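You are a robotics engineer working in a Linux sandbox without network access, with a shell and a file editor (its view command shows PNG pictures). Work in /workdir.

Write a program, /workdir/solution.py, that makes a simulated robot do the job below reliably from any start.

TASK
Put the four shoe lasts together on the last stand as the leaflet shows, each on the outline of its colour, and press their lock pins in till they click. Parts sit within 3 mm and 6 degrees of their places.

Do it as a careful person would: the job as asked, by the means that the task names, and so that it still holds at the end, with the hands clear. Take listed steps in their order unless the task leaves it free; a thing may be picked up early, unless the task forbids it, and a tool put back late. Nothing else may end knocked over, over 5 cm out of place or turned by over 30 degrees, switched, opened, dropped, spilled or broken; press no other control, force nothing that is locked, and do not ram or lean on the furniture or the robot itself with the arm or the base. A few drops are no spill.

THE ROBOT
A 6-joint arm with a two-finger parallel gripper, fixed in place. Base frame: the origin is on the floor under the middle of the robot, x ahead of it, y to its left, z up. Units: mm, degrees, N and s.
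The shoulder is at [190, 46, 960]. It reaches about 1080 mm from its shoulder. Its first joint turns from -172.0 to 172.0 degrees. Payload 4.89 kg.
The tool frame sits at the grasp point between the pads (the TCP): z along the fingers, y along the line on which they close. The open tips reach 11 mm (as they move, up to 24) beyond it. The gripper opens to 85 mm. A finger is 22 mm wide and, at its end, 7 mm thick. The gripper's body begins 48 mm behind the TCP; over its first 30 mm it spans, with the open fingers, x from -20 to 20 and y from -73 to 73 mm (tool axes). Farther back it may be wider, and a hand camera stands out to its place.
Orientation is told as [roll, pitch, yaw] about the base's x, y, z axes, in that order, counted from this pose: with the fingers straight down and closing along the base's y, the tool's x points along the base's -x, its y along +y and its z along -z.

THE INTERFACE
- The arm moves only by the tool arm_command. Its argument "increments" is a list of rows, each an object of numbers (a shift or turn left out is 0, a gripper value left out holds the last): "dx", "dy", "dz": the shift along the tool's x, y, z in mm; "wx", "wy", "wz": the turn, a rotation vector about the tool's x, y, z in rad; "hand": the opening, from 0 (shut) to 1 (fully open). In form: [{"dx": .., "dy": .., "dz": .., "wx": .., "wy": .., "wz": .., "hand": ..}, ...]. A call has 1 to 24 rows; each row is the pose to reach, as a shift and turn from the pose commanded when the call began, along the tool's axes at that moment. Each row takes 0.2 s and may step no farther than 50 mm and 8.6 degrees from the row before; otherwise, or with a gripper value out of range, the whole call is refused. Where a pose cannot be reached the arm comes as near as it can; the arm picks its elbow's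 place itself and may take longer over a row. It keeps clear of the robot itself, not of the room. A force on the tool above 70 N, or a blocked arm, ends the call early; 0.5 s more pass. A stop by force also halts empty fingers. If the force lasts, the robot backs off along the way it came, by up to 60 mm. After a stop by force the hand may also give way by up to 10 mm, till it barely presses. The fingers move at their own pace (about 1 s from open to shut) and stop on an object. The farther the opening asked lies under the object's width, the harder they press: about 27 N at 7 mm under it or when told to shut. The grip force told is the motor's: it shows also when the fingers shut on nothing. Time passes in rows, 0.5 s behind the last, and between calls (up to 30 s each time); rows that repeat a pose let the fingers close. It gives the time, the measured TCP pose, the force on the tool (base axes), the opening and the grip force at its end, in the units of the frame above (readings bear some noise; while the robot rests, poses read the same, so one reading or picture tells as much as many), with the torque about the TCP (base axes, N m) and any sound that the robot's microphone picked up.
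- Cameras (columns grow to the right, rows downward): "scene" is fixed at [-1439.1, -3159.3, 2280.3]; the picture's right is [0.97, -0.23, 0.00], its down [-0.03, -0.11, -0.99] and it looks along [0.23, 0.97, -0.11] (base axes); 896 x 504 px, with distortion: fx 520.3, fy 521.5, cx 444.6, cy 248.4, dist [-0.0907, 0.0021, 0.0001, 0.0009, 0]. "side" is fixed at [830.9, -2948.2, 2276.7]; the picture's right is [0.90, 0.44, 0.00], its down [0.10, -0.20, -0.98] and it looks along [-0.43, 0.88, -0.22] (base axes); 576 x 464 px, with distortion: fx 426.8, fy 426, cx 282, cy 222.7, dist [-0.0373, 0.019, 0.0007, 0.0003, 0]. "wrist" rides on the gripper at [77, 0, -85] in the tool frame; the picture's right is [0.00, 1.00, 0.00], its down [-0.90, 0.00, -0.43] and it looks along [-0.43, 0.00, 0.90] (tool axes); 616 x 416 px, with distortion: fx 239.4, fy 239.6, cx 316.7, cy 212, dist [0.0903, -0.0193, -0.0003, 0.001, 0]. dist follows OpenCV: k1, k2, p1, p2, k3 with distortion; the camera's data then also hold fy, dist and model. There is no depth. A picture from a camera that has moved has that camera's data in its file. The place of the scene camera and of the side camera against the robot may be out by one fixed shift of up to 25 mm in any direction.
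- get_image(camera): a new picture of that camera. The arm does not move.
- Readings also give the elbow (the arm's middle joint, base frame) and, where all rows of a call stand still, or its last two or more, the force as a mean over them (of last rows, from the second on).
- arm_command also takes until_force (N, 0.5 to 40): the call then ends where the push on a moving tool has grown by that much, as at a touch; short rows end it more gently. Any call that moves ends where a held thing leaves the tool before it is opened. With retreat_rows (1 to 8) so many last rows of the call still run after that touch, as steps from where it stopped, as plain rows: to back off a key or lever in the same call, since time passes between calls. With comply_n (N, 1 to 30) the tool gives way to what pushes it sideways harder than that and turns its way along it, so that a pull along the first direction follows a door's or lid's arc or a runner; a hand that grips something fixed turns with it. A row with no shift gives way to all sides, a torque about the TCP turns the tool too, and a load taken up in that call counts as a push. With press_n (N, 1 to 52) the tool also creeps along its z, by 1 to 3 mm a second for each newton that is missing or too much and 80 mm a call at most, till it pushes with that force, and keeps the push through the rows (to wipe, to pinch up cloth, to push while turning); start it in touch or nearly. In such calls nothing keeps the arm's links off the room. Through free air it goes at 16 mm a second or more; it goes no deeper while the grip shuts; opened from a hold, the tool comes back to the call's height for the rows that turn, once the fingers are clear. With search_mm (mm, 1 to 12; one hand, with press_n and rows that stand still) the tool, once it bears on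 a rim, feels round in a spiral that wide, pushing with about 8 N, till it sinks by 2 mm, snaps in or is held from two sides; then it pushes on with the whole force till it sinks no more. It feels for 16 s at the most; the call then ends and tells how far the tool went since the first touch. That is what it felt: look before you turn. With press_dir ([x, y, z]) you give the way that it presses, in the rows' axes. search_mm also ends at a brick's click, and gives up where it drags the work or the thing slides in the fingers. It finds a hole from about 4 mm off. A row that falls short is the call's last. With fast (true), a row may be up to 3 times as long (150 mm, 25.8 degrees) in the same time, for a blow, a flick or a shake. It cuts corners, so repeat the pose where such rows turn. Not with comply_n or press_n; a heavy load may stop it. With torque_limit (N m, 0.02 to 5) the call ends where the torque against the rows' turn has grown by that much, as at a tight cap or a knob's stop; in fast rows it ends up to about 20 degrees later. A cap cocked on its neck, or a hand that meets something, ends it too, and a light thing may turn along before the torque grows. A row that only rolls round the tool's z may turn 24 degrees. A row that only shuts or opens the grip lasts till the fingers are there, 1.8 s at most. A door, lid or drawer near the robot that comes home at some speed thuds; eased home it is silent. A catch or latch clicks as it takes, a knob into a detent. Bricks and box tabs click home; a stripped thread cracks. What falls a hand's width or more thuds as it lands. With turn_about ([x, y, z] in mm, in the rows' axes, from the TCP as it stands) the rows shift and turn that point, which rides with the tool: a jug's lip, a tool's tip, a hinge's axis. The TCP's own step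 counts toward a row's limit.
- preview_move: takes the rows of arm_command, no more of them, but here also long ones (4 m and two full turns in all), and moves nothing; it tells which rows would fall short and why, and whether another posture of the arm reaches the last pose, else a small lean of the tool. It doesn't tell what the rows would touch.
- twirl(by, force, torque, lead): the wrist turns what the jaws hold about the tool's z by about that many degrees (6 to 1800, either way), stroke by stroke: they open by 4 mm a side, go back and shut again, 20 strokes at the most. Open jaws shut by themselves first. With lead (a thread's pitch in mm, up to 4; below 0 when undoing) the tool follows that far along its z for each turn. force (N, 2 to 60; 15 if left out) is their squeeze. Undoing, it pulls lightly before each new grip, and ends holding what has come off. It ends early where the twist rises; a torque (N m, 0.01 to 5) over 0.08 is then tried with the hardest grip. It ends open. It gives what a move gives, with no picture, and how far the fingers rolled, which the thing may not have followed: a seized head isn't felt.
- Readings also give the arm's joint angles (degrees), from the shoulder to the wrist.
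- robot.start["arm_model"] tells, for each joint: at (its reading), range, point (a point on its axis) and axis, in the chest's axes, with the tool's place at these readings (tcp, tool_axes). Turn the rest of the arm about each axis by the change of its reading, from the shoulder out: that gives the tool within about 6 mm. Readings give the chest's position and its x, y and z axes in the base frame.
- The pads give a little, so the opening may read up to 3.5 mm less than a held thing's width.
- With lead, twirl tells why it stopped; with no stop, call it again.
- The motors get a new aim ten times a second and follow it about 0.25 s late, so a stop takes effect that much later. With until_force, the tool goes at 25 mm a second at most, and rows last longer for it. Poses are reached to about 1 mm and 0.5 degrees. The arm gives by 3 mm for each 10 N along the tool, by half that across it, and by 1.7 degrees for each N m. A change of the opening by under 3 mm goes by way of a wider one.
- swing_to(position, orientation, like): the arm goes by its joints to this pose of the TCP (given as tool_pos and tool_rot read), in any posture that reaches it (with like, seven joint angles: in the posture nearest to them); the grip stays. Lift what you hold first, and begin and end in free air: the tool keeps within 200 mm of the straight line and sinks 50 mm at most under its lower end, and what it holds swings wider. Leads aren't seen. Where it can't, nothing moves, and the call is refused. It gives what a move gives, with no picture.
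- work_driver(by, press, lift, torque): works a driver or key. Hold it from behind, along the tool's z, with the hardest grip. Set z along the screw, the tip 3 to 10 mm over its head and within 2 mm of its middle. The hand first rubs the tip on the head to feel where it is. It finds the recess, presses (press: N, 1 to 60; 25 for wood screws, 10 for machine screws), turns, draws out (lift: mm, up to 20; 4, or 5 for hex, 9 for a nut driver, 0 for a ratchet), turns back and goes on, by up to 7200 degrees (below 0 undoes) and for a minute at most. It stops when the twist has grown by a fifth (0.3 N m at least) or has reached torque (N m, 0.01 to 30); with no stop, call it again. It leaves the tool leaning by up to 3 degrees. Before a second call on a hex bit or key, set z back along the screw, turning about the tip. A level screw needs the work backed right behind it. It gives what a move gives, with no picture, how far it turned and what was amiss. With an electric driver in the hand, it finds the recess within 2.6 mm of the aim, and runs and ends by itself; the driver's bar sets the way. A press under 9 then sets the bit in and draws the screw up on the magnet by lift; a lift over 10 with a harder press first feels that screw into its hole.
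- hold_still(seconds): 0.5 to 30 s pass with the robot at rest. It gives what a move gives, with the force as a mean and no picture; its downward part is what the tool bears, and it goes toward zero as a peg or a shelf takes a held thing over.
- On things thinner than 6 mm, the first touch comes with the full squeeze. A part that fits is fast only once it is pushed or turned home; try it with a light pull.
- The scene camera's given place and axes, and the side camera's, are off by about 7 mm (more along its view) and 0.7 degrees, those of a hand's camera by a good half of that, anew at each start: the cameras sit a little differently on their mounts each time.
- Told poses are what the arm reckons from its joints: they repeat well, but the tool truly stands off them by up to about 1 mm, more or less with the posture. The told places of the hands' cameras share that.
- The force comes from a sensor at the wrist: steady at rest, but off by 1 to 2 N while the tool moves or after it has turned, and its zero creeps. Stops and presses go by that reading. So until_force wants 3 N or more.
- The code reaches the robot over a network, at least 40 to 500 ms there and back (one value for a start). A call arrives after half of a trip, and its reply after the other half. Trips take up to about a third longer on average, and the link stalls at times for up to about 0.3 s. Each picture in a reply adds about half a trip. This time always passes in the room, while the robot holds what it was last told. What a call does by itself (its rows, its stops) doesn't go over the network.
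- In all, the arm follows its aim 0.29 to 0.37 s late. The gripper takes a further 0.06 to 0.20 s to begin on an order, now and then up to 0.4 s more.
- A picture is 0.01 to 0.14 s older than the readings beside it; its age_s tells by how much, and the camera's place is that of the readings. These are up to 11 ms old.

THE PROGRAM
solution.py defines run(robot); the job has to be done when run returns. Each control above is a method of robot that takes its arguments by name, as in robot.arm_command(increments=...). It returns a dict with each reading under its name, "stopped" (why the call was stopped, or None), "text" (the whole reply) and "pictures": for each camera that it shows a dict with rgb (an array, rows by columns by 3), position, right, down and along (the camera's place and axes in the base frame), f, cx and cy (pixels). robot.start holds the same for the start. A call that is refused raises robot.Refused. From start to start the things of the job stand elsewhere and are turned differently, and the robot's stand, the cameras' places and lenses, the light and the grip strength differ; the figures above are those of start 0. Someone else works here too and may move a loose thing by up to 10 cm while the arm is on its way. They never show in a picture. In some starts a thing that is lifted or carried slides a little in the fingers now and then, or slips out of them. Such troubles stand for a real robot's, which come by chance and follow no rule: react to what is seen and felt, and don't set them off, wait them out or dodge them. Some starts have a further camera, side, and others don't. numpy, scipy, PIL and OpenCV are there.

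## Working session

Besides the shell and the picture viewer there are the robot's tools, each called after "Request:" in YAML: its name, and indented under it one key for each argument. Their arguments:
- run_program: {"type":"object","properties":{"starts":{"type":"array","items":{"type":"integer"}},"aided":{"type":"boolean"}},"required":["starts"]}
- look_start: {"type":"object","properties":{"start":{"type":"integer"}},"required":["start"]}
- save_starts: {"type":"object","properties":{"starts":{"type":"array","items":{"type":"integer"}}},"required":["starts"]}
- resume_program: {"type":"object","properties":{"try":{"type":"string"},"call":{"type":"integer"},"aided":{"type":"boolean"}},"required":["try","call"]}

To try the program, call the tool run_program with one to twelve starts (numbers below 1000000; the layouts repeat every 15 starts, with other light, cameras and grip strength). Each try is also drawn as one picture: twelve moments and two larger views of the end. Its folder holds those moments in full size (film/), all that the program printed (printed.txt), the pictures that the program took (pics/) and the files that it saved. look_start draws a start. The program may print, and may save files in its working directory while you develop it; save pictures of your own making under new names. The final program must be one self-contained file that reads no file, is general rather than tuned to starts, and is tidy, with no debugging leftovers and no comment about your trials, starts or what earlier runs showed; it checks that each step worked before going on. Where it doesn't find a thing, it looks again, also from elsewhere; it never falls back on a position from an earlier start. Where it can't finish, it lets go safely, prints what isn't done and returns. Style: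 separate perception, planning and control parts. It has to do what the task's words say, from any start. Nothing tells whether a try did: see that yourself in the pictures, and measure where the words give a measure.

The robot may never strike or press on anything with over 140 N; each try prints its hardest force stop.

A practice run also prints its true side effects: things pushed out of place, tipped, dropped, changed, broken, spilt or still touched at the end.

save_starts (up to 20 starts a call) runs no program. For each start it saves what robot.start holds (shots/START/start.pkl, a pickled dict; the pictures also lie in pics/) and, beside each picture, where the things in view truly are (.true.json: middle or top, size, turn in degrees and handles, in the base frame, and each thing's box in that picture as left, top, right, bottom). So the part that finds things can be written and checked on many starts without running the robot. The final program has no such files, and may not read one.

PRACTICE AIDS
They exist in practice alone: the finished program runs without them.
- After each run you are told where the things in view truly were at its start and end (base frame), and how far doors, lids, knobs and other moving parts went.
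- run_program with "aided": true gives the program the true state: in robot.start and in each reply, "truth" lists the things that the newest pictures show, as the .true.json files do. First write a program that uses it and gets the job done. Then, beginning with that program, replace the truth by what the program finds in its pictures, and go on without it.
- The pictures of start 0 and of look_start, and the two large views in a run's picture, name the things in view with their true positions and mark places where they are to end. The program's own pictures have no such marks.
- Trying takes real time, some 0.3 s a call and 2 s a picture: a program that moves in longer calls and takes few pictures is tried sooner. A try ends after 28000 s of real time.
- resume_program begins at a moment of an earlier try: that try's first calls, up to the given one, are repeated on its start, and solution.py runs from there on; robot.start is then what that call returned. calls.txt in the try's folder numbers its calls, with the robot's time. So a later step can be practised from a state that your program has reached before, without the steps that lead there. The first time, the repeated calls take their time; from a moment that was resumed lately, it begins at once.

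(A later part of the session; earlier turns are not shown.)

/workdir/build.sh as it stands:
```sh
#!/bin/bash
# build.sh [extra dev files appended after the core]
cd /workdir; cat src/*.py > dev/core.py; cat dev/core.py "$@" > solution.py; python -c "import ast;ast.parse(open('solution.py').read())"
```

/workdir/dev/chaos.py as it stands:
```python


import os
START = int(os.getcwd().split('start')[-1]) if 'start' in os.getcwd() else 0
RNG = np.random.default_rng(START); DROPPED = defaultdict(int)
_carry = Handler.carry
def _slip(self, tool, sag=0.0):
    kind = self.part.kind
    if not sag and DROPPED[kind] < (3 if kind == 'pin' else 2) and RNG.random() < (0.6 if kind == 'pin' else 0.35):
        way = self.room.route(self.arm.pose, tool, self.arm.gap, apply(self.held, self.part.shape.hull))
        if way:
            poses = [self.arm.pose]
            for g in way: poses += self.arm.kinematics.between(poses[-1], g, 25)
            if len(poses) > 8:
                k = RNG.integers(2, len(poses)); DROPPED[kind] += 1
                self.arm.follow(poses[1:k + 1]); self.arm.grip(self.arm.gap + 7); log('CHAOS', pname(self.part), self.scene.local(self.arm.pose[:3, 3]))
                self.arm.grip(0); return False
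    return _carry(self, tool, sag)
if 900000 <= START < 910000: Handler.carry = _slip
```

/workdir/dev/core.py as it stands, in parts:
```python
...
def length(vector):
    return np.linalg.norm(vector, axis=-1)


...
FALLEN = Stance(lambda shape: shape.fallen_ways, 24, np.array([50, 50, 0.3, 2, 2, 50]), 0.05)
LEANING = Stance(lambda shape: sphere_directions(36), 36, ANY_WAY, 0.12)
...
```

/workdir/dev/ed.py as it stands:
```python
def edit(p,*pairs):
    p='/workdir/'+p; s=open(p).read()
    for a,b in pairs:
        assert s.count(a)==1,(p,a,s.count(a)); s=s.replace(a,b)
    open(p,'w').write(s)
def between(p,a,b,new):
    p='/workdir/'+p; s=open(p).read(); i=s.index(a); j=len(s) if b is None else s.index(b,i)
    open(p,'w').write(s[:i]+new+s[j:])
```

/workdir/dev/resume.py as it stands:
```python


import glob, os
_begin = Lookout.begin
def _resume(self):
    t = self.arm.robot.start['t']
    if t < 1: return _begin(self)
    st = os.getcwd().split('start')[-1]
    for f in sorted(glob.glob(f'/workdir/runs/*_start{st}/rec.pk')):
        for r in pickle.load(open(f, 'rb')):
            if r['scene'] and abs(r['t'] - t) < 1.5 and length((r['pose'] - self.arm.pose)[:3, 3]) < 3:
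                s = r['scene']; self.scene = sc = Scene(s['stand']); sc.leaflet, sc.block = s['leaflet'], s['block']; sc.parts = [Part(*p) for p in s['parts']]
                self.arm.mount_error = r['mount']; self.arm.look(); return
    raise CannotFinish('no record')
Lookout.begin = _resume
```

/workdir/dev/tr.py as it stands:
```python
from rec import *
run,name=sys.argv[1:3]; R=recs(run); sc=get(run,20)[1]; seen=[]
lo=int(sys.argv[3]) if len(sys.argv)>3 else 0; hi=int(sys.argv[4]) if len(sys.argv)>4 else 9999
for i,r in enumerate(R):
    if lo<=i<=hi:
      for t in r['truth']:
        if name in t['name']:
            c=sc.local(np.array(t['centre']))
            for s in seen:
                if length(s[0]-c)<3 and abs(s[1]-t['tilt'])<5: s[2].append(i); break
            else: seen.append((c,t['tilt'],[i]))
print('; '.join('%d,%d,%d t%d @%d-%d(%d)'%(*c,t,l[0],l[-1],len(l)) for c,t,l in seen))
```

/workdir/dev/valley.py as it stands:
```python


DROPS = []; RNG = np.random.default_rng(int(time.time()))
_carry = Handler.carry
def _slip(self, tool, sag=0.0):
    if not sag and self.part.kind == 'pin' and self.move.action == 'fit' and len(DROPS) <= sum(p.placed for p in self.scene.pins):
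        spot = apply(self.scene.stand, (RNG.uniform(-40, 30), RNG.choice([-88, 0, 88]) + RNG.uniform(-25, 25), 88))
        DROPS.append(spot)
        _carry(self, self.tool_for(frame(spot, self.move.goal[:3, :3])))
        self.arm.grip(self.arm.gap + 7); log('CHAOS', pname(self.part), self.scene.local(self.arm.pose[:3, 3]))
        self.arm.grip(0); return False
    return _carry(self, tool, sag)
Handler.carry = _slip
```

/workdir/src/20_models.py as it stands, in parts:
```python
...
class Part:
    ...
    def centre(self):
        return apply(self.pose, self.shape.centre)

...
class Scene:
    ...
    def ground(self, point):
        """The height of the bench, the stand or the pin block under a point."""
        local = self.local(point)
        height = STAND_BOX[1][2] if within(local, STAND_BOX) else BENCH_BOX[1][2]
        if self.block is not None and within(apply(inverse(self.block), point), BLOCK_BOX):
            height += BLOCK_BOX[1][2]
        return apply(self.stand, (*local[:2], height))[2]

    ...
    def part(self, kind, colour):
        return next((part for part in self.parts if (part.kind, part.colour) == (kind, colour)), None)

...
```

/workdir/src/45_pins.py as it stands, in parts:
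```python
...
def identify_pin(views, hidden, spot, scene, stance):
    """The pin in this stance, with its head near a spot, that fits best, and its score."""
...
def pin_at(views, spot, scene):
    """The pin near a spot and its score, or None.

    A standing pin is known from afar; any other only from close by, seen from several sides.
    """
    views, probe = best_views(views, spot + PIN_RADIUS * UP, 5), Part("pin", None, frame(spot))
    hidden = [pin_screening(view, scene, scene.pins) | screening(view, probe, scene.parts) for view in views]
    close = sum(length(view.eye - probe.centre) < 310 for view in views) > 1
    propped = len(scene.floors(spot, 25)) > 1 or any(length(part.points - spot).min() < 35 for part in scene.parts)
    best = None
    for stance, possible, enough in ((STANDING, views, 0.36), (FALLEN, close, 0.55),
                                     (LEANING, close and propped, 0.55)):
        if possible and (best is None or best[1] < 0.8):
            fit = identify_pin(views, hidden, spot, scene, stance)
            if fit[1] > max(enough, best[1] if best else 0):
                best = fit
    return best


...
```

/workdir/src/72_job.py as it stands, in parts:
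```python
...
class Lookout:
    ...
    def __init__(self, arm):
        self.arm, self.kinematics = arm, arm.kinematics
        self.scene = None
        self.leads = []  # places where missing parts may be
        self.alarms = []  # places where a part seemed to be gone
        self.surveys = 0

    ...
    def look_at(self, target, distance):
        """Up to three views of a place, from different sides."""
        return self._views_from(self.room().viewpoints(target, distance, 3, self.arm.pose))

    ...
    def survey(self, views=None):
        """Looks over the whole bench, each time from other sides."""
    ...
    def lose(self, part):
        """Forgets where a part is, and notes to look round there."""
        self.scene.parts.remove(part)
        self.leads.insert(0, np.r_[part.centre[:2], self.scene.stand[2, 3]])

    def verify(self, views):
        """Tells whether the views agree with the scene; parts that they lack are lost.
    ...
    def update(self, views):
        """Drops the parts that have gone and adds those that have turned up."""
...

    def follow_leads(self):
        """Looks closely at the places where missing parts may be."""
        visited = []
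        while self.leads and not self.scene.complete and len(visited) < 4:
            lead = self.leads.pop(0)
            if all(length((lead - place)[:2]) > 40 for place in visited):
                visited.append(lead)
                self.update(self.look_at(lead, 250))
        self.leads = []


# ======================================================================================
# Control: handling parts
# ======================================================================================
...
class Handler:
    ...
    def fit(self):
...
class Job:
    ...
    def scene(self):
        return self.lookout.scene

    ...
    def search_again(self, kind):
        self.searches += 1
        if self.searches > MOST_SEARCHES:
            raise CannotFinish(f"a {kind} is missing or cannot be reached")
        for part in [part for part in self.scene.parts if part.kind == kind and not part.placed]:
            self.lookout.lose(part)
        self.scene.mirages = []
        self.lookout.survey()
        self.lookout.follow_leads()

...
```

```bash
cd /workdir; export OMP_NUM_THREADS=1; python - <<'E'
exec(open('dev/ed.py').read())
edit('src/45_pins.py',('(FALLEN, close, 0.55),','(FALLEN, close, 0.4),'),('(LEANING, close and propped, 0.55)','(LEANING, close and propped, 0.5)'),
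('''            fit = identify_pin(views, hidden, spot, scene, stance)
            if fit[1] > max(enough, best[1] if best else 0):
                best = fit
''','''            pin, score = identify_pin(views, hidden, spot, scene, stance)
            if score > max(enough, best[1] if best else 0) and pin.centre[2] > scene.ground(pin.centre) + 3:
                best = pin, score
'''))
between('src/72_job.py','    def follow_leads(self):','# ====','''    def follow_leads(self):
        """Looks closely at a few fresh places where missing parts may be."""
        looks = 0
        while self.leads and not self.scene.complete and looks < 4:
            lead = self.leads.pop(0)
            if all(length((lead - place)[:2]) > 40 for place in self.followed):
                self.followed.append(lead)
                self.update(self.look_at(lead, 250))
                looks += 1
        self.leads = []


''')
edit('src/72_job.py',('''        self.alarms = []  #''','''        self.followed = []  # such places that have been looked at lately
        self.alarms = []  #'''),
('''        self.leads.insert(0, np.r_[part.centre[:2], self.scene.stand[2, 3]])
''','''        self.leads.insert(0, np.r_[part.centre[:2], self.scene.stand[2, 3]])
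        self.followed = []
'''),
('''        self.scene.mirages = []
        self.lookout.survey()''','''        if self.searches % 2:
            self.scene.mirages, self.lookout.followed = [], []
        self.lookout.survey()'''))
E
./build.sh dev/log.py dev/resume.py dev/valley.py; cd dev; python t31.py | cut -c1-150; python t28.py 018_start13 019
```

```text
018 114 miss ['177,34,20 t0']: - - - - - - - - 0.6+11.2s
018 118 miss ['5,137,82 t0']: OK1.01 - - - - - - - 0.6+10.4s
018 124 miss ['5,137,82 t0']: OK0.91 x0.46 - - - - - - 0.5+6.2s
018 130 miss ['5,137,82 t0']: OK0.97 x0.48 x0.47 - - - - x0.36 0.5+6.1s
018 143 miss ['5,137,82 t0']: - x0.47 - - - - - - 0.6+10.4s
018 184 miss ['5,137,82 t0', '164,-78,-3 t67']: OK0.99 - - - - - - - - - - - 0.6+10.8s
018 187 miss ['5,137,82 t0', '164,-78,-3 t67']: OK0.87 - - - - - - - - - - - 0.5+12.9s
018 246 miss ['-70,14,2 t180']: - - - - x0.52 - - - - - - - 0.5+0.1s
026 101 miss ['-16,44,76 t1']: - - - - - - - - 0.6+10.5s
026 104 miss ['-16,44,76 t1']: - - - - - - - - 0.5+8.4s
026 114 miss ['102,227,-3 t67', '-16,44,76 t1']: - x0.51 - - - - - - - - - - 0.5+14.1s
026 168 miss ['128,-230,2 t0', '-16,44,76 t1']: OK0.71 - - OK0.71 - - - - - - - - 0.6+13.4s
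022 279 miss ['110,44,12 t90', '58,259,-3 t67']: OK0.73 - - x0.53 - - - - - - - - 0.5+13.0s
022 282 miss ['110,44,12 t90']: - - - - - - - - - - - - 0.5+17.5s
022 286 miss ['110,44,12 t90']: - - - - - - - - 0.6+11.7s
022 329 miss ['78,359,2 t180']: OK1.25 - - - x0.38 - - - 0.6+3.3s
022 338 miss ['118,332,0 t90']: OK0.73 - - - - - - - 0.5+0.5s
017 174 miss ['627,418,-737 t180']: - - - - - - - - 0.6+11.3s
017 177 miss ['627,418,-737 t180']: - - - - - - x0.39 - 0.5+8.2s
017 180 miss ['627,418,-737 t180']: - - - - - x0.42 - - 0.6+13.6s
105 15 miss ['21,189,2 t35']: - - - - - - - - 0.5+8.2s
105 33 miss ['21,189,2 t35']: OK0.72 - - - OK0.74 - - - 0.5+8.7s
105 130 miss ['21,189,2 t35']: OK0.74 OK0.73 x0.43 - - - - - 0.6+15.5s
105 0 miss 4: OK0.73 OK0.85 OK0.74 - x0.42 - - - - - - - - - - - - - - - 2.2+6.5s
120 0 miss 4: OK0.86 OK0.61 OK0.77 - - x0.38 - - OK0.81 - - - - - - - - - - - 2.1+1.9s
121 0 miss 4: OK0.84 OK1.12 OK0.91 OK0.96 - - - - - - - - - - - - - - - - 2.2+6.4s
123 0 miss 4: OK0.96 OK1.06 OK1.01 OK1.01 - - - - - - - - - - - - - - - - 2.1+10.9s
124 0 miss 4: OK0.96 OK0.56 OK0.70 - OK0.70 - - - OK0.70 - - - - - - - - - - - 2.1+2.0s
125 0 miss 4: OK0.93 OK0.70 - OK0.71 - OK0.53 - - - - - x0.37 - - - - - - - - 2.2+2.6s
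126 0 miss 4: OK0.97 OK0.79 OK0.67 OK0.53 - - - - - - - - - - - - - - - - 2.2+10.4s
022 0 miss 4: OK0.91 OK0.84 OK0.78 OK0.75 - OK0.91 - - - - - - - - - - - - - - 2.1+1.9s
026 0 miss 4: OK0.93 OK0.84 OK0.74 - OK0.59 - - - OK0.93 - - - - - - - - - - - 2.0+2.5s
131 68 yi True False off 10.2 [ 0.1 -0.8 -0.4] 1.1 -0.4 s0.99
131 74 bi True False off 25.0 [ 0.6 -0.8 -0.2] 0.2 0.2 s0.84
133 49 bf True False off 5.9 [-0.9 -1.  -0.1] 1.4 -0.1 s0.95
133 78 gi False False off 10.6 [-0.9 -0.6  0.3] 2.4 4.4 s0.83
133 90 oi False False off 0.0 [ 0.2  0.4 -0.2] 2.8 -3.1 s0.97
134 17 oh False True off 0.0 [  4.7 -10.9 -24.2] 15.7 22.1 s0.20
001 49 bf True False off 7.2 [-0.3  0.8 -0.4] -0.5 -0.1 s0.99
001 62 gf False False off 12.0 [-0.6  0.5  0.5] -2.1 -0.5 s1.00
001 86 bi True False off 9.4 [ 0.2  0.9 -1. ] 0.2 -0.1 s0.82
004 22 gh False False off 0.0 [-0.1  0.8 -2.2] 2.6 0.6 s0.90
004 24 gh False False off 0.0 [ 0.2  0.4 -1.3] 2.7 1.1 s0.90
False 107 rms 1.08 tilt 0.81 yaw 0.63 score 0.95 changed 19
True 76 rms 1.09 tilt 0.63 yaw 0.30 score 0.94 changed 7
```

Request:
resume_program:
  try: "019_start910004"
  call: 561
  aided: true

```text
start 910004: the program ran to its end; ended at 1827 s after 370 calls; force stops 0; side effects: none; picture: runs/024_start910004/film.png
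truly, at the start (base frame, mm): green last heel middle [697.0, 220.0, 774.0], turned -49.0 degrees; green last forepart middle [703.0, -678.0, 751.0], turned -170.0 degrees; green instep block middle [880.0, 156.0, 763.0], turned -85.0 degrees; yellow last heel middle [661.0, -435.0, 774.0], turned -70.0 degrees; yellow last forepart middle [537.0, 183.0, 751.0], turned 161.0 degrees; yellow instep block middle [655.0, -524.0, 763.0], turned 43.0 degrees; blue last heel middle [834.0, 70.0, 774.0], turned 111.0 degrees; blue last forepart middle [540.0, -563.0, 751.0], turned -108.0 degrees; blue instep block middle [745.0, 129.0, 763.0], turned -14.0 degrees; orange last heel middle [801.0, -365.0, 774.0], turned -166.0 degrees; orange last forepart middle [700.0, 401.0, 751.0], turned -34.0 degrees; orange instep block middle [906.0, -507.0, 763.0], turned 178.0 degrees; lock pin middle [510.0, 40.0, 755.0], turned -176.0 degrees; lock pin middle [784.0, -246.0, 755.0], turned 61.0 degrees; lock pin middle [658.0, 65.0, 755.0], turned -11.0 degrees; lock pin middle [829.0, -84.0, 755.0], turned 81.0 degrees
truly, at the end (base frame, mm): green last heel middle [735.0, -3.0, 786.0], turned -180.0 degrees; green last forepart middle [671.0, -4.0, 763.0], turned -180.0 degrees; green instep block middle [685.0, -3.0, 797.0], turned 179.0 degrees; yellow last heel middle [736.0, -91.0, 786.0], turned 180.0 degrees; yellow last forepart middle [669.0, -92.0, 763.0], turned 180.0 degrees; yellow instep block middle [683.0, -91.0, 797.0], turned 180.0 degrees; blue last heel middle [738.0, -179.0, 786.0], turned 180.0 degrees; blue last forepart middle [666.0, -180.0, 763.0], turned -179.0 degrees; blue instep block middle [682.0, -180.0, 797.0], turned -180.0 degrees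; orange last heel middle [738.0, -267.0, 786.0], turned -179.0 degrees; orange last forepart middle [663.0, -268.0, 763.0], turned 180.0 degrees; orange instep block middle [679.0, -267.0, 797.0], turned 180.0 degrees; lock pin middle [732.0, -3.0, 815.0], turned -155.0 degrees; lock pin middle [732.0, -179.0, 815.0], turned 62.0 degrees; lock pin middle [732.0, -267.0, 815.0], turned 156.0 degrees; lock pin middle [732.0, -91.0, 815.0], turned 116.0 degrees
placed 16 clicks 4 looks 77 t 1827.4 cpu 118 | 5:lock pin slipped out of |14:lock pin slipped out of|23:lock pin slipped out of|35:something has been move|56:lock pin slipped out of|77:Done: four lasts are to
```

```bash
cd /workdir/dev; for s in 910004; do python ev.py $s | cut -c1-1100; python tr.py $s "lock pin" | cut -c1-700; echo; done; cd ..; ./build.sh dev/log.py dev/chaos.py dev/probe.py
```

```text
3:U16 3:FIT _p(198,-173,10 t0 l0) DROP@124,-146,86 lose _p[-81,30,-54 t0/0] "of the fingers." 10:U16 10:FIT _p(204,-176,10 t0 l0) press _p -0.3 
12:FIT _p(56,-200,10 t0 l0) DROP@13,93,133 lose _p[127,145,-100 t0/0] "of the fingers." 19:U16 _p/68 19:FIT _p(-115,-51,10 t0 l0) press _p -0.4 
21:FIT _p(-69,111,10 t0 l0) DROP@-17,99,134 lose _p[-11,4,-95 t68/0] "of the fingers." 25:U15 _p/68 31:U16 _p/68 _p/68 31:FIT _p(-120,-54,0 t69 l48) press _p -0.4 
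33:PARK _p(-7,90,12 t69 l69) lose _p[-4,-2,-1 t68/69] "has been moved." 40:U16 _p/68 40:RAKE _p(0,94,12 t69 l69) lose _p[-100,1,-1 t68/69] 47:U16 _p/68 
47:PARK _p(-70,130,0 t69 l78) lose _p[109,178,-2 t68/69] 54:U16 _p/68 54:FIT _p(39,298,0 t69 l31) DROP@0,-84,131 lose _p[-188,-90,-107 t0/0] "of the fingers." 61:U16 _p/68 
61:PARK _p(-109,-60,0 t69 l59) lose _p[-71,-162,58 t0/5] 68:U16 68:FIT _p(-88,-294,10 t0 l0) press _p -0.3 73:U16 73:SQUARE gf(41,-131,10 t0 l0) 
73:SQUARE gi(16,-132,37 t0 l0) 73:SQUARE yf(43,-43,10 t0 l0) 73:SQUARE yi(17,-44,37 t0 l0) 73:SQUARE bf(46,45,10 t0 l0) 73:SQUARE bi(19,44,37 t0 l0) 
73:SQUARE of(48,133,10 t0 l0) 73:SQUARE oi(20,132,37 t0 l0) 76:U16 "pins have clicked." 
205,-175,2 t0 @0-11(11); -68,110,2 t0 @0-22(14); 57,-200,2 t0 @0-13(12); -113,-51,2 t0 @1-20(12); -16,-132,67 t0 @12-12(1); -6,96,8 t68 @14-22(8); -16,-132,62 t0 @17-76(33); -16,-43,67 t1 @21-21(1); -16,-44,62 t0 @22-76(38); -125,-53,-3 t67 @23-32(10); -2,98,8 t68 @23-41(14); -16,43,70 t2 @33-33(1); -16,43,62 t0 @34-76(29); -73,124,-3 t68 @42-48(7); 35,302,-3 t68 @49-55(7); -114,-57,-3 t67 @56-62(7); -86,-294,3 t0 @63-69(7); -16,131,66 t0 @70-70(1); -16,131,62 t0 @71-76(6)
```

```bash
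cd /workdir; ls; wc -l src/*.py; cat build.sh; ls runs | tail -8
```

```text
build.sh
dev
m.png
m2.png
m_f.png
m_h.png
m_i.png
pics
runs
shots
solution.py
src
start0
   151 src/10_head.py
   280 src/20_models.py
   175 src/30_view.py
   105 src/35_stand.py
    81 src/38_bench.py
    87 src/40_parts.py
   162 src/42_search.py
   186 src/45_pins.py
   149 src/48_track.py
    75 src/60_kin.py
   143 src/62_room.py
   308 src/64_grasps.py
    87 src/70_arm.py
   548 src/72_job.py
  2537 total
#!/bin/bash
# build.sh [extra dev files appended after the core]
cd /workdir; cat src/*.py > dev/core.py; cat dev/core.py "$@" > solution.py; python -c "import ast;ast.parse(open('solution.py').read())"
018_start900038
019_start910001
019_start910004
020_start910004
021_start133
022_start910004
023_start133
024_start910004
```

```bash
cd /workdir; cat src/72_job.py
```

```text
# ======================================================================================
# Control: looking round
# ======================================================================================

BENCH_HEIGHTS = np.arange(690, 820, 12)
# Views of the stand (yaw, lean, distance) and of the bench beside it (place along it, yaw).
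STAND_VIEWS = ((0, -12, 300), (80, 28, 280), (90, -5, 360), (0, 28, 250),
               (-80, 28, 280), (-90, -5, 360), (-165, 0, 380))
BENCH_VIEWS = ((230, -90), (430, -90), (380, 0), (-380, 0), (-430, 90), (-230, 90))


class Lookout:
    """Takes the camera round and keeps the scene up to date."""

    def __init__(self, arm):
        self.arm, self.kinematics = arm, arm.kinematics
        self.scene = None
        self.leads = []  # places where missing parts may be
        self.followed = []  # such places that have been looked at lately
        self.alarms = []  # places where a part seemed to be gone
        self.surveys = 0

    def room(self, *without):
        return Room(self.scene, self.kinematics, without)

    def travel(self, goal, gap=FULL_GAP):
        """Takes the empty hand to a pose, over the tops of all parts."""
        way = self.room().route(self.arm.pose, goal, gap, height=self.scene.stand[2, 3] + 120)
        if way is None:
            raise Mishap("there is no free way for the hand")
        if abs(self.arm.gap - gap) > 3 and self.arm.height_over(way[0]) < -5:
            self.arm.move(way[:1], (25.0,))
        if not self.arm.move(way, gap=gap):
            raise Mishap("the arm was stopped on its way")

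    def look_at(self, target, distance):
        """Up to three views of a place, from different sides."""
        return self._views_from(self.room().viewpoints(target, distance, 3, self.arm.pose))

    def _views_from(self, poses):
        views = []
        for pose in poses:
            if self.room().clearance(pose, FULL_GAP) > 15:
                with suppress(Mishap):
                    self.travel(pose)
                    views.append(self.arm.look())
        return views

    def _facing(self, point, yaw, lean, distance):
        turn = heading(-self.scene.stand[:3, 0]) + yaw
        return looking_at(apply(self.scene.stand, point), tool_axes(turn, lean, turn), distance)

    def _find_stand(self):
        """Looks for the stand from high up and close to the robot, as the room is not known yet."""
        self.arm.move([shifted(self.arm.pose, UP * max(1100 - self.arm.pose[2, 3], 0))])
        for (reach, lean), bearing in itertools.product(((560, 10), (560, 30), (450, 0)), (-12, -45, 15)):
            spot = self.kinematics.base * [1, 1, 0] + rotation(z=bearing) @ [reach, 0, 1060]
            self.arm.move([frame(spot, tool_axes(bearing, lean, bearing))], gap=FULL_GAP)
            view = self.arm.look()
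            stand = find_stand(view, BENCH_HEIGHTS)
            if stand is not None:
                self.scene = Scene(stand)
                return view
        raise CannotFinish("the last stand was not found")

    def _find_leaflet(self):
        for y in (0, -120, 120):
            for view in self._views_from([self._facing((-190, y, 110), 0, 35, 350)]):
                self.scene.leaflet = find_leaflet(view, self.scene)
                if self.scene.leaflet is not None:
                    return view
        raise CannotFinish("the leaflet was not found")

    def _calibrate(self, views):
        for turn in (0, 25, -25):
            views += self._views_from([self._facing((35, 0, 0), yaw + turn, *rest) for yaw, *rest in STAND_VIEWS])
            calibration = calibrate(views, self.scene.stand)
            if calibration is not None:
                self.arm.mount_error, self.scene.stand = calibration
                return views
        raise CannotFinish("the stand's outlines could not be measured")

    def begin(self):
        """Finds the stand, learns how the camera sits on the hand and surveys the bench."""
        stand_view, leaflet_view = self._find_stand(), self._find_leaflet()
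        views = self._calibrate([stand_view]) + [leaflet_view]
        for view in views:
            view.set_mount_error(self.arm.mount_error)
        self.scene.leaflet = find_leaflet(leaflet_view, self.scene, least=0.0)
        self.survey(views)

    def survey(self, views=None):
        """Looks over the whole bench, each time from other sides."""
        x, turn = ((20, 0), (-150, 30), (120, -30))[self.surveys % 3]
        self.surveys += 1
        views = views or self.look_at(apply(self.scene.stand, (x, 0, 0)), 340)
        views += self._views_from([self._facing((x, y, -12), yaw + turn, 8, 380) for y, yaw in BENCH_VIEWS])
        block = find_block(views, self.scene)
        if block is not None:
            self.scene.block = block
        self.update(views)

    def inspect(self):
        """Looks at the stand; tells whether all parts that were fitted are still there."""
        fitted = [part for part in self.scene.parts if part.placed]
        self.update(self.look_at(apply(self.scene.stand, (20, 0, 20)), 280))
        return all(part in self.scene.parts for part in fitted)

    def lose(self, part):
        """Forgets where a part is, and notes to look round there."""
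        self.scene.parts.remove(part)
        self.leads.insert(0, np.r_[part.centre[:2], self.scene.stand[2, 3]])
        self.followed = []

    def verify(self, views):
        """Tells whether the views agree with the scene; parts that they lack are lost.

        A fitted part gets a closer look first. A part that has been doubted twice in one
        place, and is still there, is not doubted further.
        """
        doubted = [part for part in self.scene.parts
                   if sum(length(part.centre - alarm) < 4 for alarm in self.alarms) < 2
                   and is_gone(views, part, self.scene)]
        for part in doubted:
            self.alarms.append(part.centre)
            if not part.placed or is_gone(self.look_at(part.centre, 230), part, self.scene):
                self.lose(part)
        return not doubted

    def trust_anew(self, part):
        """Forgets earlier doubts about the place that a part has just taken."""
        self.alarms = [alarm for alarm in self.alarms if length(part.centre - alarm) >= 4]

    def update(self, views):
        """Drops the parts that have gone and adds those that have turned up."""
        if not views:
            return
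        self.verify(views)
        for _ in range(3):
            known = list(self.scene.parts)
            doubtful = find_missing_parts(views, self.scene)
            unsure = [part for part in self.scene.others(*known) if not part.placed
                      and (tilt_of(part.pose) > 3 or known and part.kind == "pin")]
            if all([self.study(part) for part in unsure]):
                break
        self.leads += doubtful

    def study(self, part):
        """Measures a part from close by; tells whether it is there, and drops it if it isn't."""
        views, others = self.look_at(part.centre, 200), self.scene.others(part)
        if len(views) < 2:
            return True
        seen, score = refit(views, part, self.scene, others, ANY_WAY if tilt_of(part.pose) > 3 else ON_ITS_BASE)
        rested = at_rest(seen, self.scene)
        if score < 0.5:
            self.scene.parts.remove(part)
            self.scene.mirages.append(part.centre)
        part.pose = refit(views, rested, self.scene, others, ON_ITS_BASE)[0].pose if rested else seen.pose
        if part.kind == "pin":  # being round, it may as well have its y axis level
            part.pose = part.pose @ frame(axes=rotation(z=heading(part.pose[2])))
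        return score >= 0.5

    def follow_leads(self):
        """Looks closely at a few fresh places where missing parts may be."""
        looks = 0
        while self.leads and not self.scene.complete and looks < 4:
            lead = self.leads.pop(0)
            if all(length((lead - place)[:2]) > 40 for place in self.followed):
                self.followed.append(lead)
                self.update(self.look_at(lead, 250))
                looks += 1
        self.leads = []


# ======================================================================================
# Control: handling parts
# ======================================================================================

SEAT_TOLERANCE = 1.5
STANDOFF = {"forepart": 0.4, "instep": 1.3}  # keeps the joint face off the heel's rim; the bevels draw it in
AIM_SHIFTS = ((0, 0), (0, 0), (1.3, 0), (-1.3, 0), (0, 1.3), (0, -1.3))  # for one try after another


class Handler:
    """Carries out one planned move, checking each step."""

    def __init__(self, lookout, planner, move, aim_shifts=()):
        self.lookout, self.arm, self.scene, self.planner = lookout, lookout.arm, lookout.scene, planner
        self.move, self.part, self.aim_shifts = move, move.part, aim_shifts
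        self.others = self.scene.others(self.part)
        self.room = lookout.room(self.part)
        self.pick = self.part.pose @ move.grasp.pose  # the tool's pose where it takes the part
        self.held = None  # the part's pose in the tool frame
        self.width = None  # the opening at which it was gripped

    def carry_out(self):
        self.lookout.travel(self.room.raised(self.pick, self.pick[2, 3] + 85))
        if not self.part.placed:
            self.take_aim()
        self.come_down()
        try:
            {"fit": self.fit, "square": self.square, "park": self.park, "rake": self.rake}[self.move.action]()
        finally:
            if self.held is not None:
                self.put_aside()

    def take_aim(self):
        """Measures the part once more, from just above it."""
        part, view = self.part, self.arm.look()
        if not self.lookout.verify([view]):
            raise Mishap("something has been moved")
        seen, score = refit([view], part, self.scene, self.others, ON_ITS_BASE)
        if score < (0.35 if part.kind == "pin" else 0.55):
            self.lookout.lose(part)
            raise Mishap(f"the {part.name} is not as it was")
        moved, part.pose = part.offset(seen.pose), seen.pose
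        self.pick = part.pose @ self.move.grasp.pose
        if moved > 7 or moved > 2 and self.room.clearance(shifted(self.pick, 4 * UP), self.move.gap) < 1:
            raise Mishap(f"the {part.name} has shifted")

    def come_down(self):
        """Lowers the open fingers round the part."""
        self.arm.grip(self.move.gap)
        self.arm.move([shifted(self.pick, 45 * UP)], (10.0,), until_force=6)
        if self.arm.move([shifted(self.pick, 6 * UP)], (10.0,), until_force=6):
            self.arm.lower(self.pick, 5)
        if length((self.arm.pose - self.pick)[:3, 3]) > 2.5:
            self.abandon(f"the fingers met something at the {self.part.name}")

    def grip(self):
        """Shuts the fingers and notes how the part sits in them."""
        self.arm.grip(0)
        if self.part.kind == "pin":
            held, score = inverse(self.arm.pose) @ self.part.pose, 1.0
            held[1, 3] -= apply(held, self.part.shape.centre)[1]
        else:
            view = self.arm.look()
            seen, score = refit([view], self.part, self.scene, self.others, SQUEEZED)
            held = inverse(view.tool) @ seen.pose
        if abs(self.arm.gap - self.move.grasp.width) > 6.5 or score < 0.3:
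            self.arm.grip(max(self.move.gap, self.arm.gap + 6))
            self.abandon(f"the grip on the {self.part.name} is not as planned")
        self.held, self.width = held, self.arm.gap

    def withdraw(self):
        self.held, tool = None, self.arm.pose
        self.arm.move([self.room.raised(tool, tool[2, 3] + rise) for rise in (30, 80)], (15.0, 30.0))

    def abandon(self, reason):
        self.withdraw()
        self.lookout.lose(self.part)
        raise Mishap(reason)

    def feel_hold(self):
        self.part.pose = self.arm.pose @ self.held
        if self.arm.gap < 5:
            self.abandon(f"the {self.part.name} slipped out of the fingers")
        if abs(self.arm.gap - self.width) > 7:
            raise Mishap(f"the {self.part.name} has slid far in the fingers")

    def check_hold(self, least=0.0):
        """Looks how the part sits in the fingers now; tells how far it has slid, if by the least or more.

        A pin is too small to slide far and stay in the fingers: it is fitted by feel.
        """
        self.feel_hold()
        if self.part.kind == "pin":
            return 0.0
        view = self.arm.look()
        self.part.pose = view.tool @ self.held
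        seen = in_hand(view, self.part, self.scene, self.others)
        if seen is None:
            raise Mishap(f"the {self.part.name} has turned in the fingers")
        slid = self.part.offset(seen.pose)
        if slid < least:
            return 0.0
        self.part.pose, self.held = seen.pose, inverse(view.tool) @ seen.pose
        return slid

    def tool_for(self, pose):
        return pose @ inverse(self.held)

    def carry(self, tool, sag=0.0):
        """Takes the tool to a pose, leaving room for the part to hang lower by so much."""
        load = apply(self.held, self.part.shape.hull)
        way = self.room.route(self.arm.pose, tool, self.arm.gap, np.vstack([load, load - sag * tool[2, :3]]))
        return way is not None and self.arm.move(way, (15.0, 30.0))

    def carry_over(self, shift):
        """Carries the part to a place in free air near its goal, and makes up for any slide."""
        for _ in range(3):
            arrived = self.carry(self.tool_for(shifted(self.move.goal, shift)))
            slid = self.check_hold()
            if slid > 16 or self.room.clearance(self.tool_for(shifted(self.move.goal, 5 * UP)), self.arm.gap) < -1:
                break
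            if arrived and slid < 3:
                return
        raise Mishap(f"the {self.part.name} cannot be put down as it is held")

    def set_down(self, goal, force):
        """Lowers the part till it bears; tells how far above its goal that was."""
        self.arm.lower(self.tool_for(shifted(goal, -2.5 * UP)), force)
        self.feel_hold()
        return self.height_over(goal)

    def release(self):
        grasp = Grasp(inverse(self.held), self.arm.gap, 0.0, False)
        opening = self.room.opening(self.part.at(shifted(self.part.pose, 3 * UP)), grasp)
        self.arm.grip(opening[0] if opening else self.arm.gap + 10)
        self.withdraw()

    def put_aside(self):
        """Sets the part down by feel, however it may hang, to be looked at and gripped anew."""
        self.part.pose = self.pick @ inverse(self.move.grasp.pose)
        refuge = self.planner.refuge(self.part, self.pick)
        self.carry(shifted(refuge, 70 * UP), sag=45)
        if self.arm.gap >= 5:
            self.arm.lower(shifted(self.arm.pose, -self.arm.height_over(refuge) * UP), 4)
            self.arm.grip(max(self.move.gap, self.arm.gap + 6) if refuge is self.pick else FULL_GAP)
        self.part.pose = self.arm.pose @ self.held
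        self.withdraw()
        self.lookout.lose(self.part)

    def square(self):
        self.arm.grip(0)
        width = self.arm.gap
        self.arm.grip(max(self.move.gap, width + 6))
        if abs(width - self.move.grasp.width) > 6.5:
            self.abandon(f"the {self.part.name} is not felt in its place")
        self.withdraw()

    def rake(self):
        stroke = (self.move.goal - self.part.pose)[:3, 3]
        self.arm.move([shifted(self.pick, stroke)], (6.0,), until_force=10)
        self.arm.move([shifted(self.arm.pose, -5 * unit(stroke))])
        self.part.pose = self.move.goal
        self.withdraw()
        self.lookout.lose(self.part)

    def park(self):
        self.grip()
        self.carry_over(22 * UP)
        self.set_down(self.move.goal, 4)
        self.release()
        self.part.pose = self.move.goal
        if tilt_of(self.move.goal) > 3:
            self.lookout.lose(self.part)
        else:
            self.lookout.verify([self.arm.look()])

    def enter(self, mouth):
        """Lowers the part into the mouth of its guided way; tells whether it went in.

        A part that catches on the rim tilts in the fingers. It is set straight at once: lifted
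        as it is, it could be wedged in the heel and take that along.
        """
        if not self.arm.move([self.tool_for(shifted(mouth, 16 * UP))], (20.0,)):
            return False
        free = self.arm.lower(self.tool_for(shifted(mouth, 4 * UP)), 5)
        for _ in range(2):
            self.feel_hold()
            deeper = self.tool_for(shifted(mouth, (min(self.height_over(mouth), 0) - 7) * UP))
            if not (free and self.arm.lower(deeper, 6)) or self.arm.height_over(deeper) > 2.5:
                self.feel_hold()
                if self.part.kind == "pin" or self.height_over(mouth) > -1.5:
                    self.arm.feel_in()
            if not self.check_hold(least=4.5):
                return self.height_over(mouth) < -3
            self.arm.move([self.tool_for(frame(self.part.pose[:3, 3], mouth[:3, :3]))], (2.0,), until_force=8)
            self.feel_hold()
            if self.height_over(mouth) > -1.5 or length((self.part.pose - mouth)[:2, 3]) > 4:
                break
        return False

    def height_over(self, pose):
        return self.part.pose[2, 3] - pose[2, 3]

    def fit(self):
        self.grip()
        part, goal = self.part, self.move.goal
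        place = self.scene.nearest_place(part.at(goal))
        mouth = frame(apply(place, (STANDOFF.get(part.kind, 0), 0, ENTRY[part.kind])), goal[:3, :3])
        hover = shifted(mouth, 20 * UP)
        # Foreparts and insteps are looked at a little ahead of their heels, which have their colour.
        ahead = place[:3, 0] * (60 if part.kind in ("forepart", "instep") else 0)
        for shift in itertools.islice(self.aim_shifts, 1 if part.kind == "pin" else 3):
            self.carry_over((hover - goal)[:3, 3] + ahead)
            aside = place[:3, :2] @ shift
            if self.enter(shifted(mouth, aside)):
                height = self.set_down(shifted(goal, aside), 12) if self.height_over(goal) > 0 else 0.0
                self.release()
                part.placed, part.home = True, part.kind != "pin" and abs(height) < SEAT_TOLERANCE
                part.pose = place if part.home or part.kind == "pin" else shifted(place, height * UP)
                self.lookout.trust_anew(part)
                self.lookout.verify([self.arm.look()])
                return
            self.arm.move([shifted(self.arm.pose, -self.arm.height_over(self.tool_for(hover)) * UP)], (5.0,))
            self.feel_hold()
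        raise Mishap(f"the {part.name} would not go in")


# ======================================================================================
# Control: the job
# ======================================================================================

PRESS_POINTS = {"heel": (-18, 0, 68), "forepart": (23, 0, 22), "instep": (12, 0, 46), "pin": (0, 0, PIN_LENGTH)}
MOST_STEPS, MOST_SEARCHES = 90, 4


class Job:
    """Works through the leaflet's steps: all heels, all foreparts, all insteps, all pins."""

    def __init__(self, robot):
        self.arm = Arm(robot)
        self.lookout = Lookout(self.arm)
        self.spoiled_grasps = defaultdict(list)
        self.aim_shifts = defaultdict(lambda: itertools.cycle(AIM_SHIFTS))
        self.clicked = set()
        self.askew = []  # fitted parts that may have been knocked aside in their joints
        self.searches = 0

    @property
    def scene(self):
        return self.lookout.scene

    def open_places(self):
        return [(kind, colour) for kind in STAGES for colour in COLOURS
                if not (self.scene and getattr(self.scene.occupant(kind, colour), "home", False))]

    def work(self):
        self.lookout.begin()
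        inspected = STAGES[0]
        for _ in range(MOST_STEPS):
            try:
                self.recover()
                stage = next((kind for kind, _ in self.open_places()), None)
                if stage != inspected:
                    if self.lookout.inspect():
                        inspected = stage
                elif stage is not None:
                    self.advance(stage)
                elif self.askew:
                    inspected = STAGES[-1]
                    self.square_up()
                else:
                    return
            except Mishap as mishap:
                print(f"Trying again: {mishap}.")
        raise CannotFinish("too many steps went wrong")

    def recover(self):
        """Looks for parts that have just gone missing: near where they were, then everywhere."""
        if self.lookout.leads:
            self.lookout.follow_leads()
            if not self.scene.complete:
                self.lookout.survey()
                self.lookout.follow_leads()

    def advance(self, kind):
        """Takes the next step with the parts of one kind."""
        for part in self.scene.parts:
            if part.kind == kind and part.placed and not part.home:
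                return self.press_home(part)
        planner = Planner(self.scene, self.arm.kinematics, self.spoiled_grasps)
        move = planner.next_move(kind)
        if move is None:
            return self.search_again(kind)
        clicks = self.arm.clicks
        try:
            Handler(self.lookout, planner, move, self.aim_shifts[move.part.name]).carry_out()
        except Mishap:
            self.spoiled_grasps[move.part.name].append(move.grasp)
            self.askew = [(sort, colour) for colour in COLOURS for sort in KINDS[1:]
                          if self.scene.occupant(sort, colour) or (sort, colour) == (kind, move.part.colour)]
            raise
        if move.action == "fit":
            del self.aim_shifts[move.part.name]
            if kind == "pin" and self.arm.clicks > clicks:
                self.clicked.add(self.scene.nearest_colour(move.part))

    def square_up(self):
        """Sets straight the parts on which something may have fallen."""
        planner = Planner(self.scene, self.arm.kinematics, self.spoiled_grasps)
        while self.askew:
            move = planner.squaring(self.scene.occupant(*self.askew.pop(0)))
            if move is not None:
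                Handler(self.lookout, planner, move).carry_out()

    def search_again(self, kind):
        self.searches += 1
        if self.searches > MOST_SEARCHES:
            raise CannotFinish(f"a {kind} is missing or cannot be reached")
        for part in [part for part in self.scene.parts if part.kind == kind and not part.placed]:
            self.lookout.lose(part)
        if self.searches % 2:
            self.scene.mirages, self.lookout.followed = [], []
        self.lookout.survey()
        self.lookout.follow_leads()

    def press(self, part, force):
        """Presses on a part with the shut finger tips; tells how far above its seat it stayed."""
        place = self.scene.nearest_place(part)
        point = apply(place, PRESS_POINTS[part.kind]) + UP * finger_reach(0)
        neutral = self.arm.kinematics.neutral_yaw(point)
        tool = frame(point, tool_axes(neutral + wrapped(2 * (heading(place[:3, 0]) - neutral)) / 2))
        above = shifted(tool, (ENTRY[part.kind] + 14) * UP)
        if self.arm.gap > 3 or length((self.arm.pose - above)[:2, 3]) > 10:
            self.lookout.travel(self.lookout.room().raised(above, place[2, 3] + 120), gap=0)
            self.arm.grip(0)
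        self.arm.move([above], (15.0,))
        depth = force / Arm.STIFFNESS
        self.arm.lower(shifted(tool, -depth * UP), min(force + 12, 40))
        height = self.arm.height_over(tool)
        self.arm.move([shifted(above, depth * UP)], (12.0,))
        return height

    def press_home(self, part):
        """Presses a part in till it is felt to be seated, or a pin till it is heard to click."""
        colour = self.scene.nearest_colour(part)
        for force in (15, 30):
            clicks = self.arm.clicks
            height = self.press(part, force)
            if part.kind == "pin" and self.arm.clicks > clicks:
                self.clicked.add(colour)
            if height < -2 * SEAT_TOLERANCE:
                self.lookout.lose(part)
                raise Mishap(f"the {part.name} is not in its place")
            part.home = colour in self.clicked if part.kind == "pin" else height < SEAT_TOLERANCE
            part.pose = shifted(self.scene.nearest_place(part), (0 if part.home else height) * UP)
            if part.home:
                return
        part.placed = False
        raise Mishap(f"the {part.name} does not go home")

    def stand_clear(self):
        if self.scene is not None:
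            self.arm.move([self.lookout.room().raised(self.arm.pose, self.scene.stand[2, 3] + 200)])


def run(robot):
    job = Job(robot)
    try:
        job.work()
        print("Done: four lasts are together on their outlines, and their pins have clicked.")
    except (CannotFinish, Mishap) as reason:
        left = ", ".join(f"{colour} {kind}" for kind, colour in job.open_places())
        print(f"Not done, as {reason}. Still to be fitted: {left}.")
    job.stand_clear()
```

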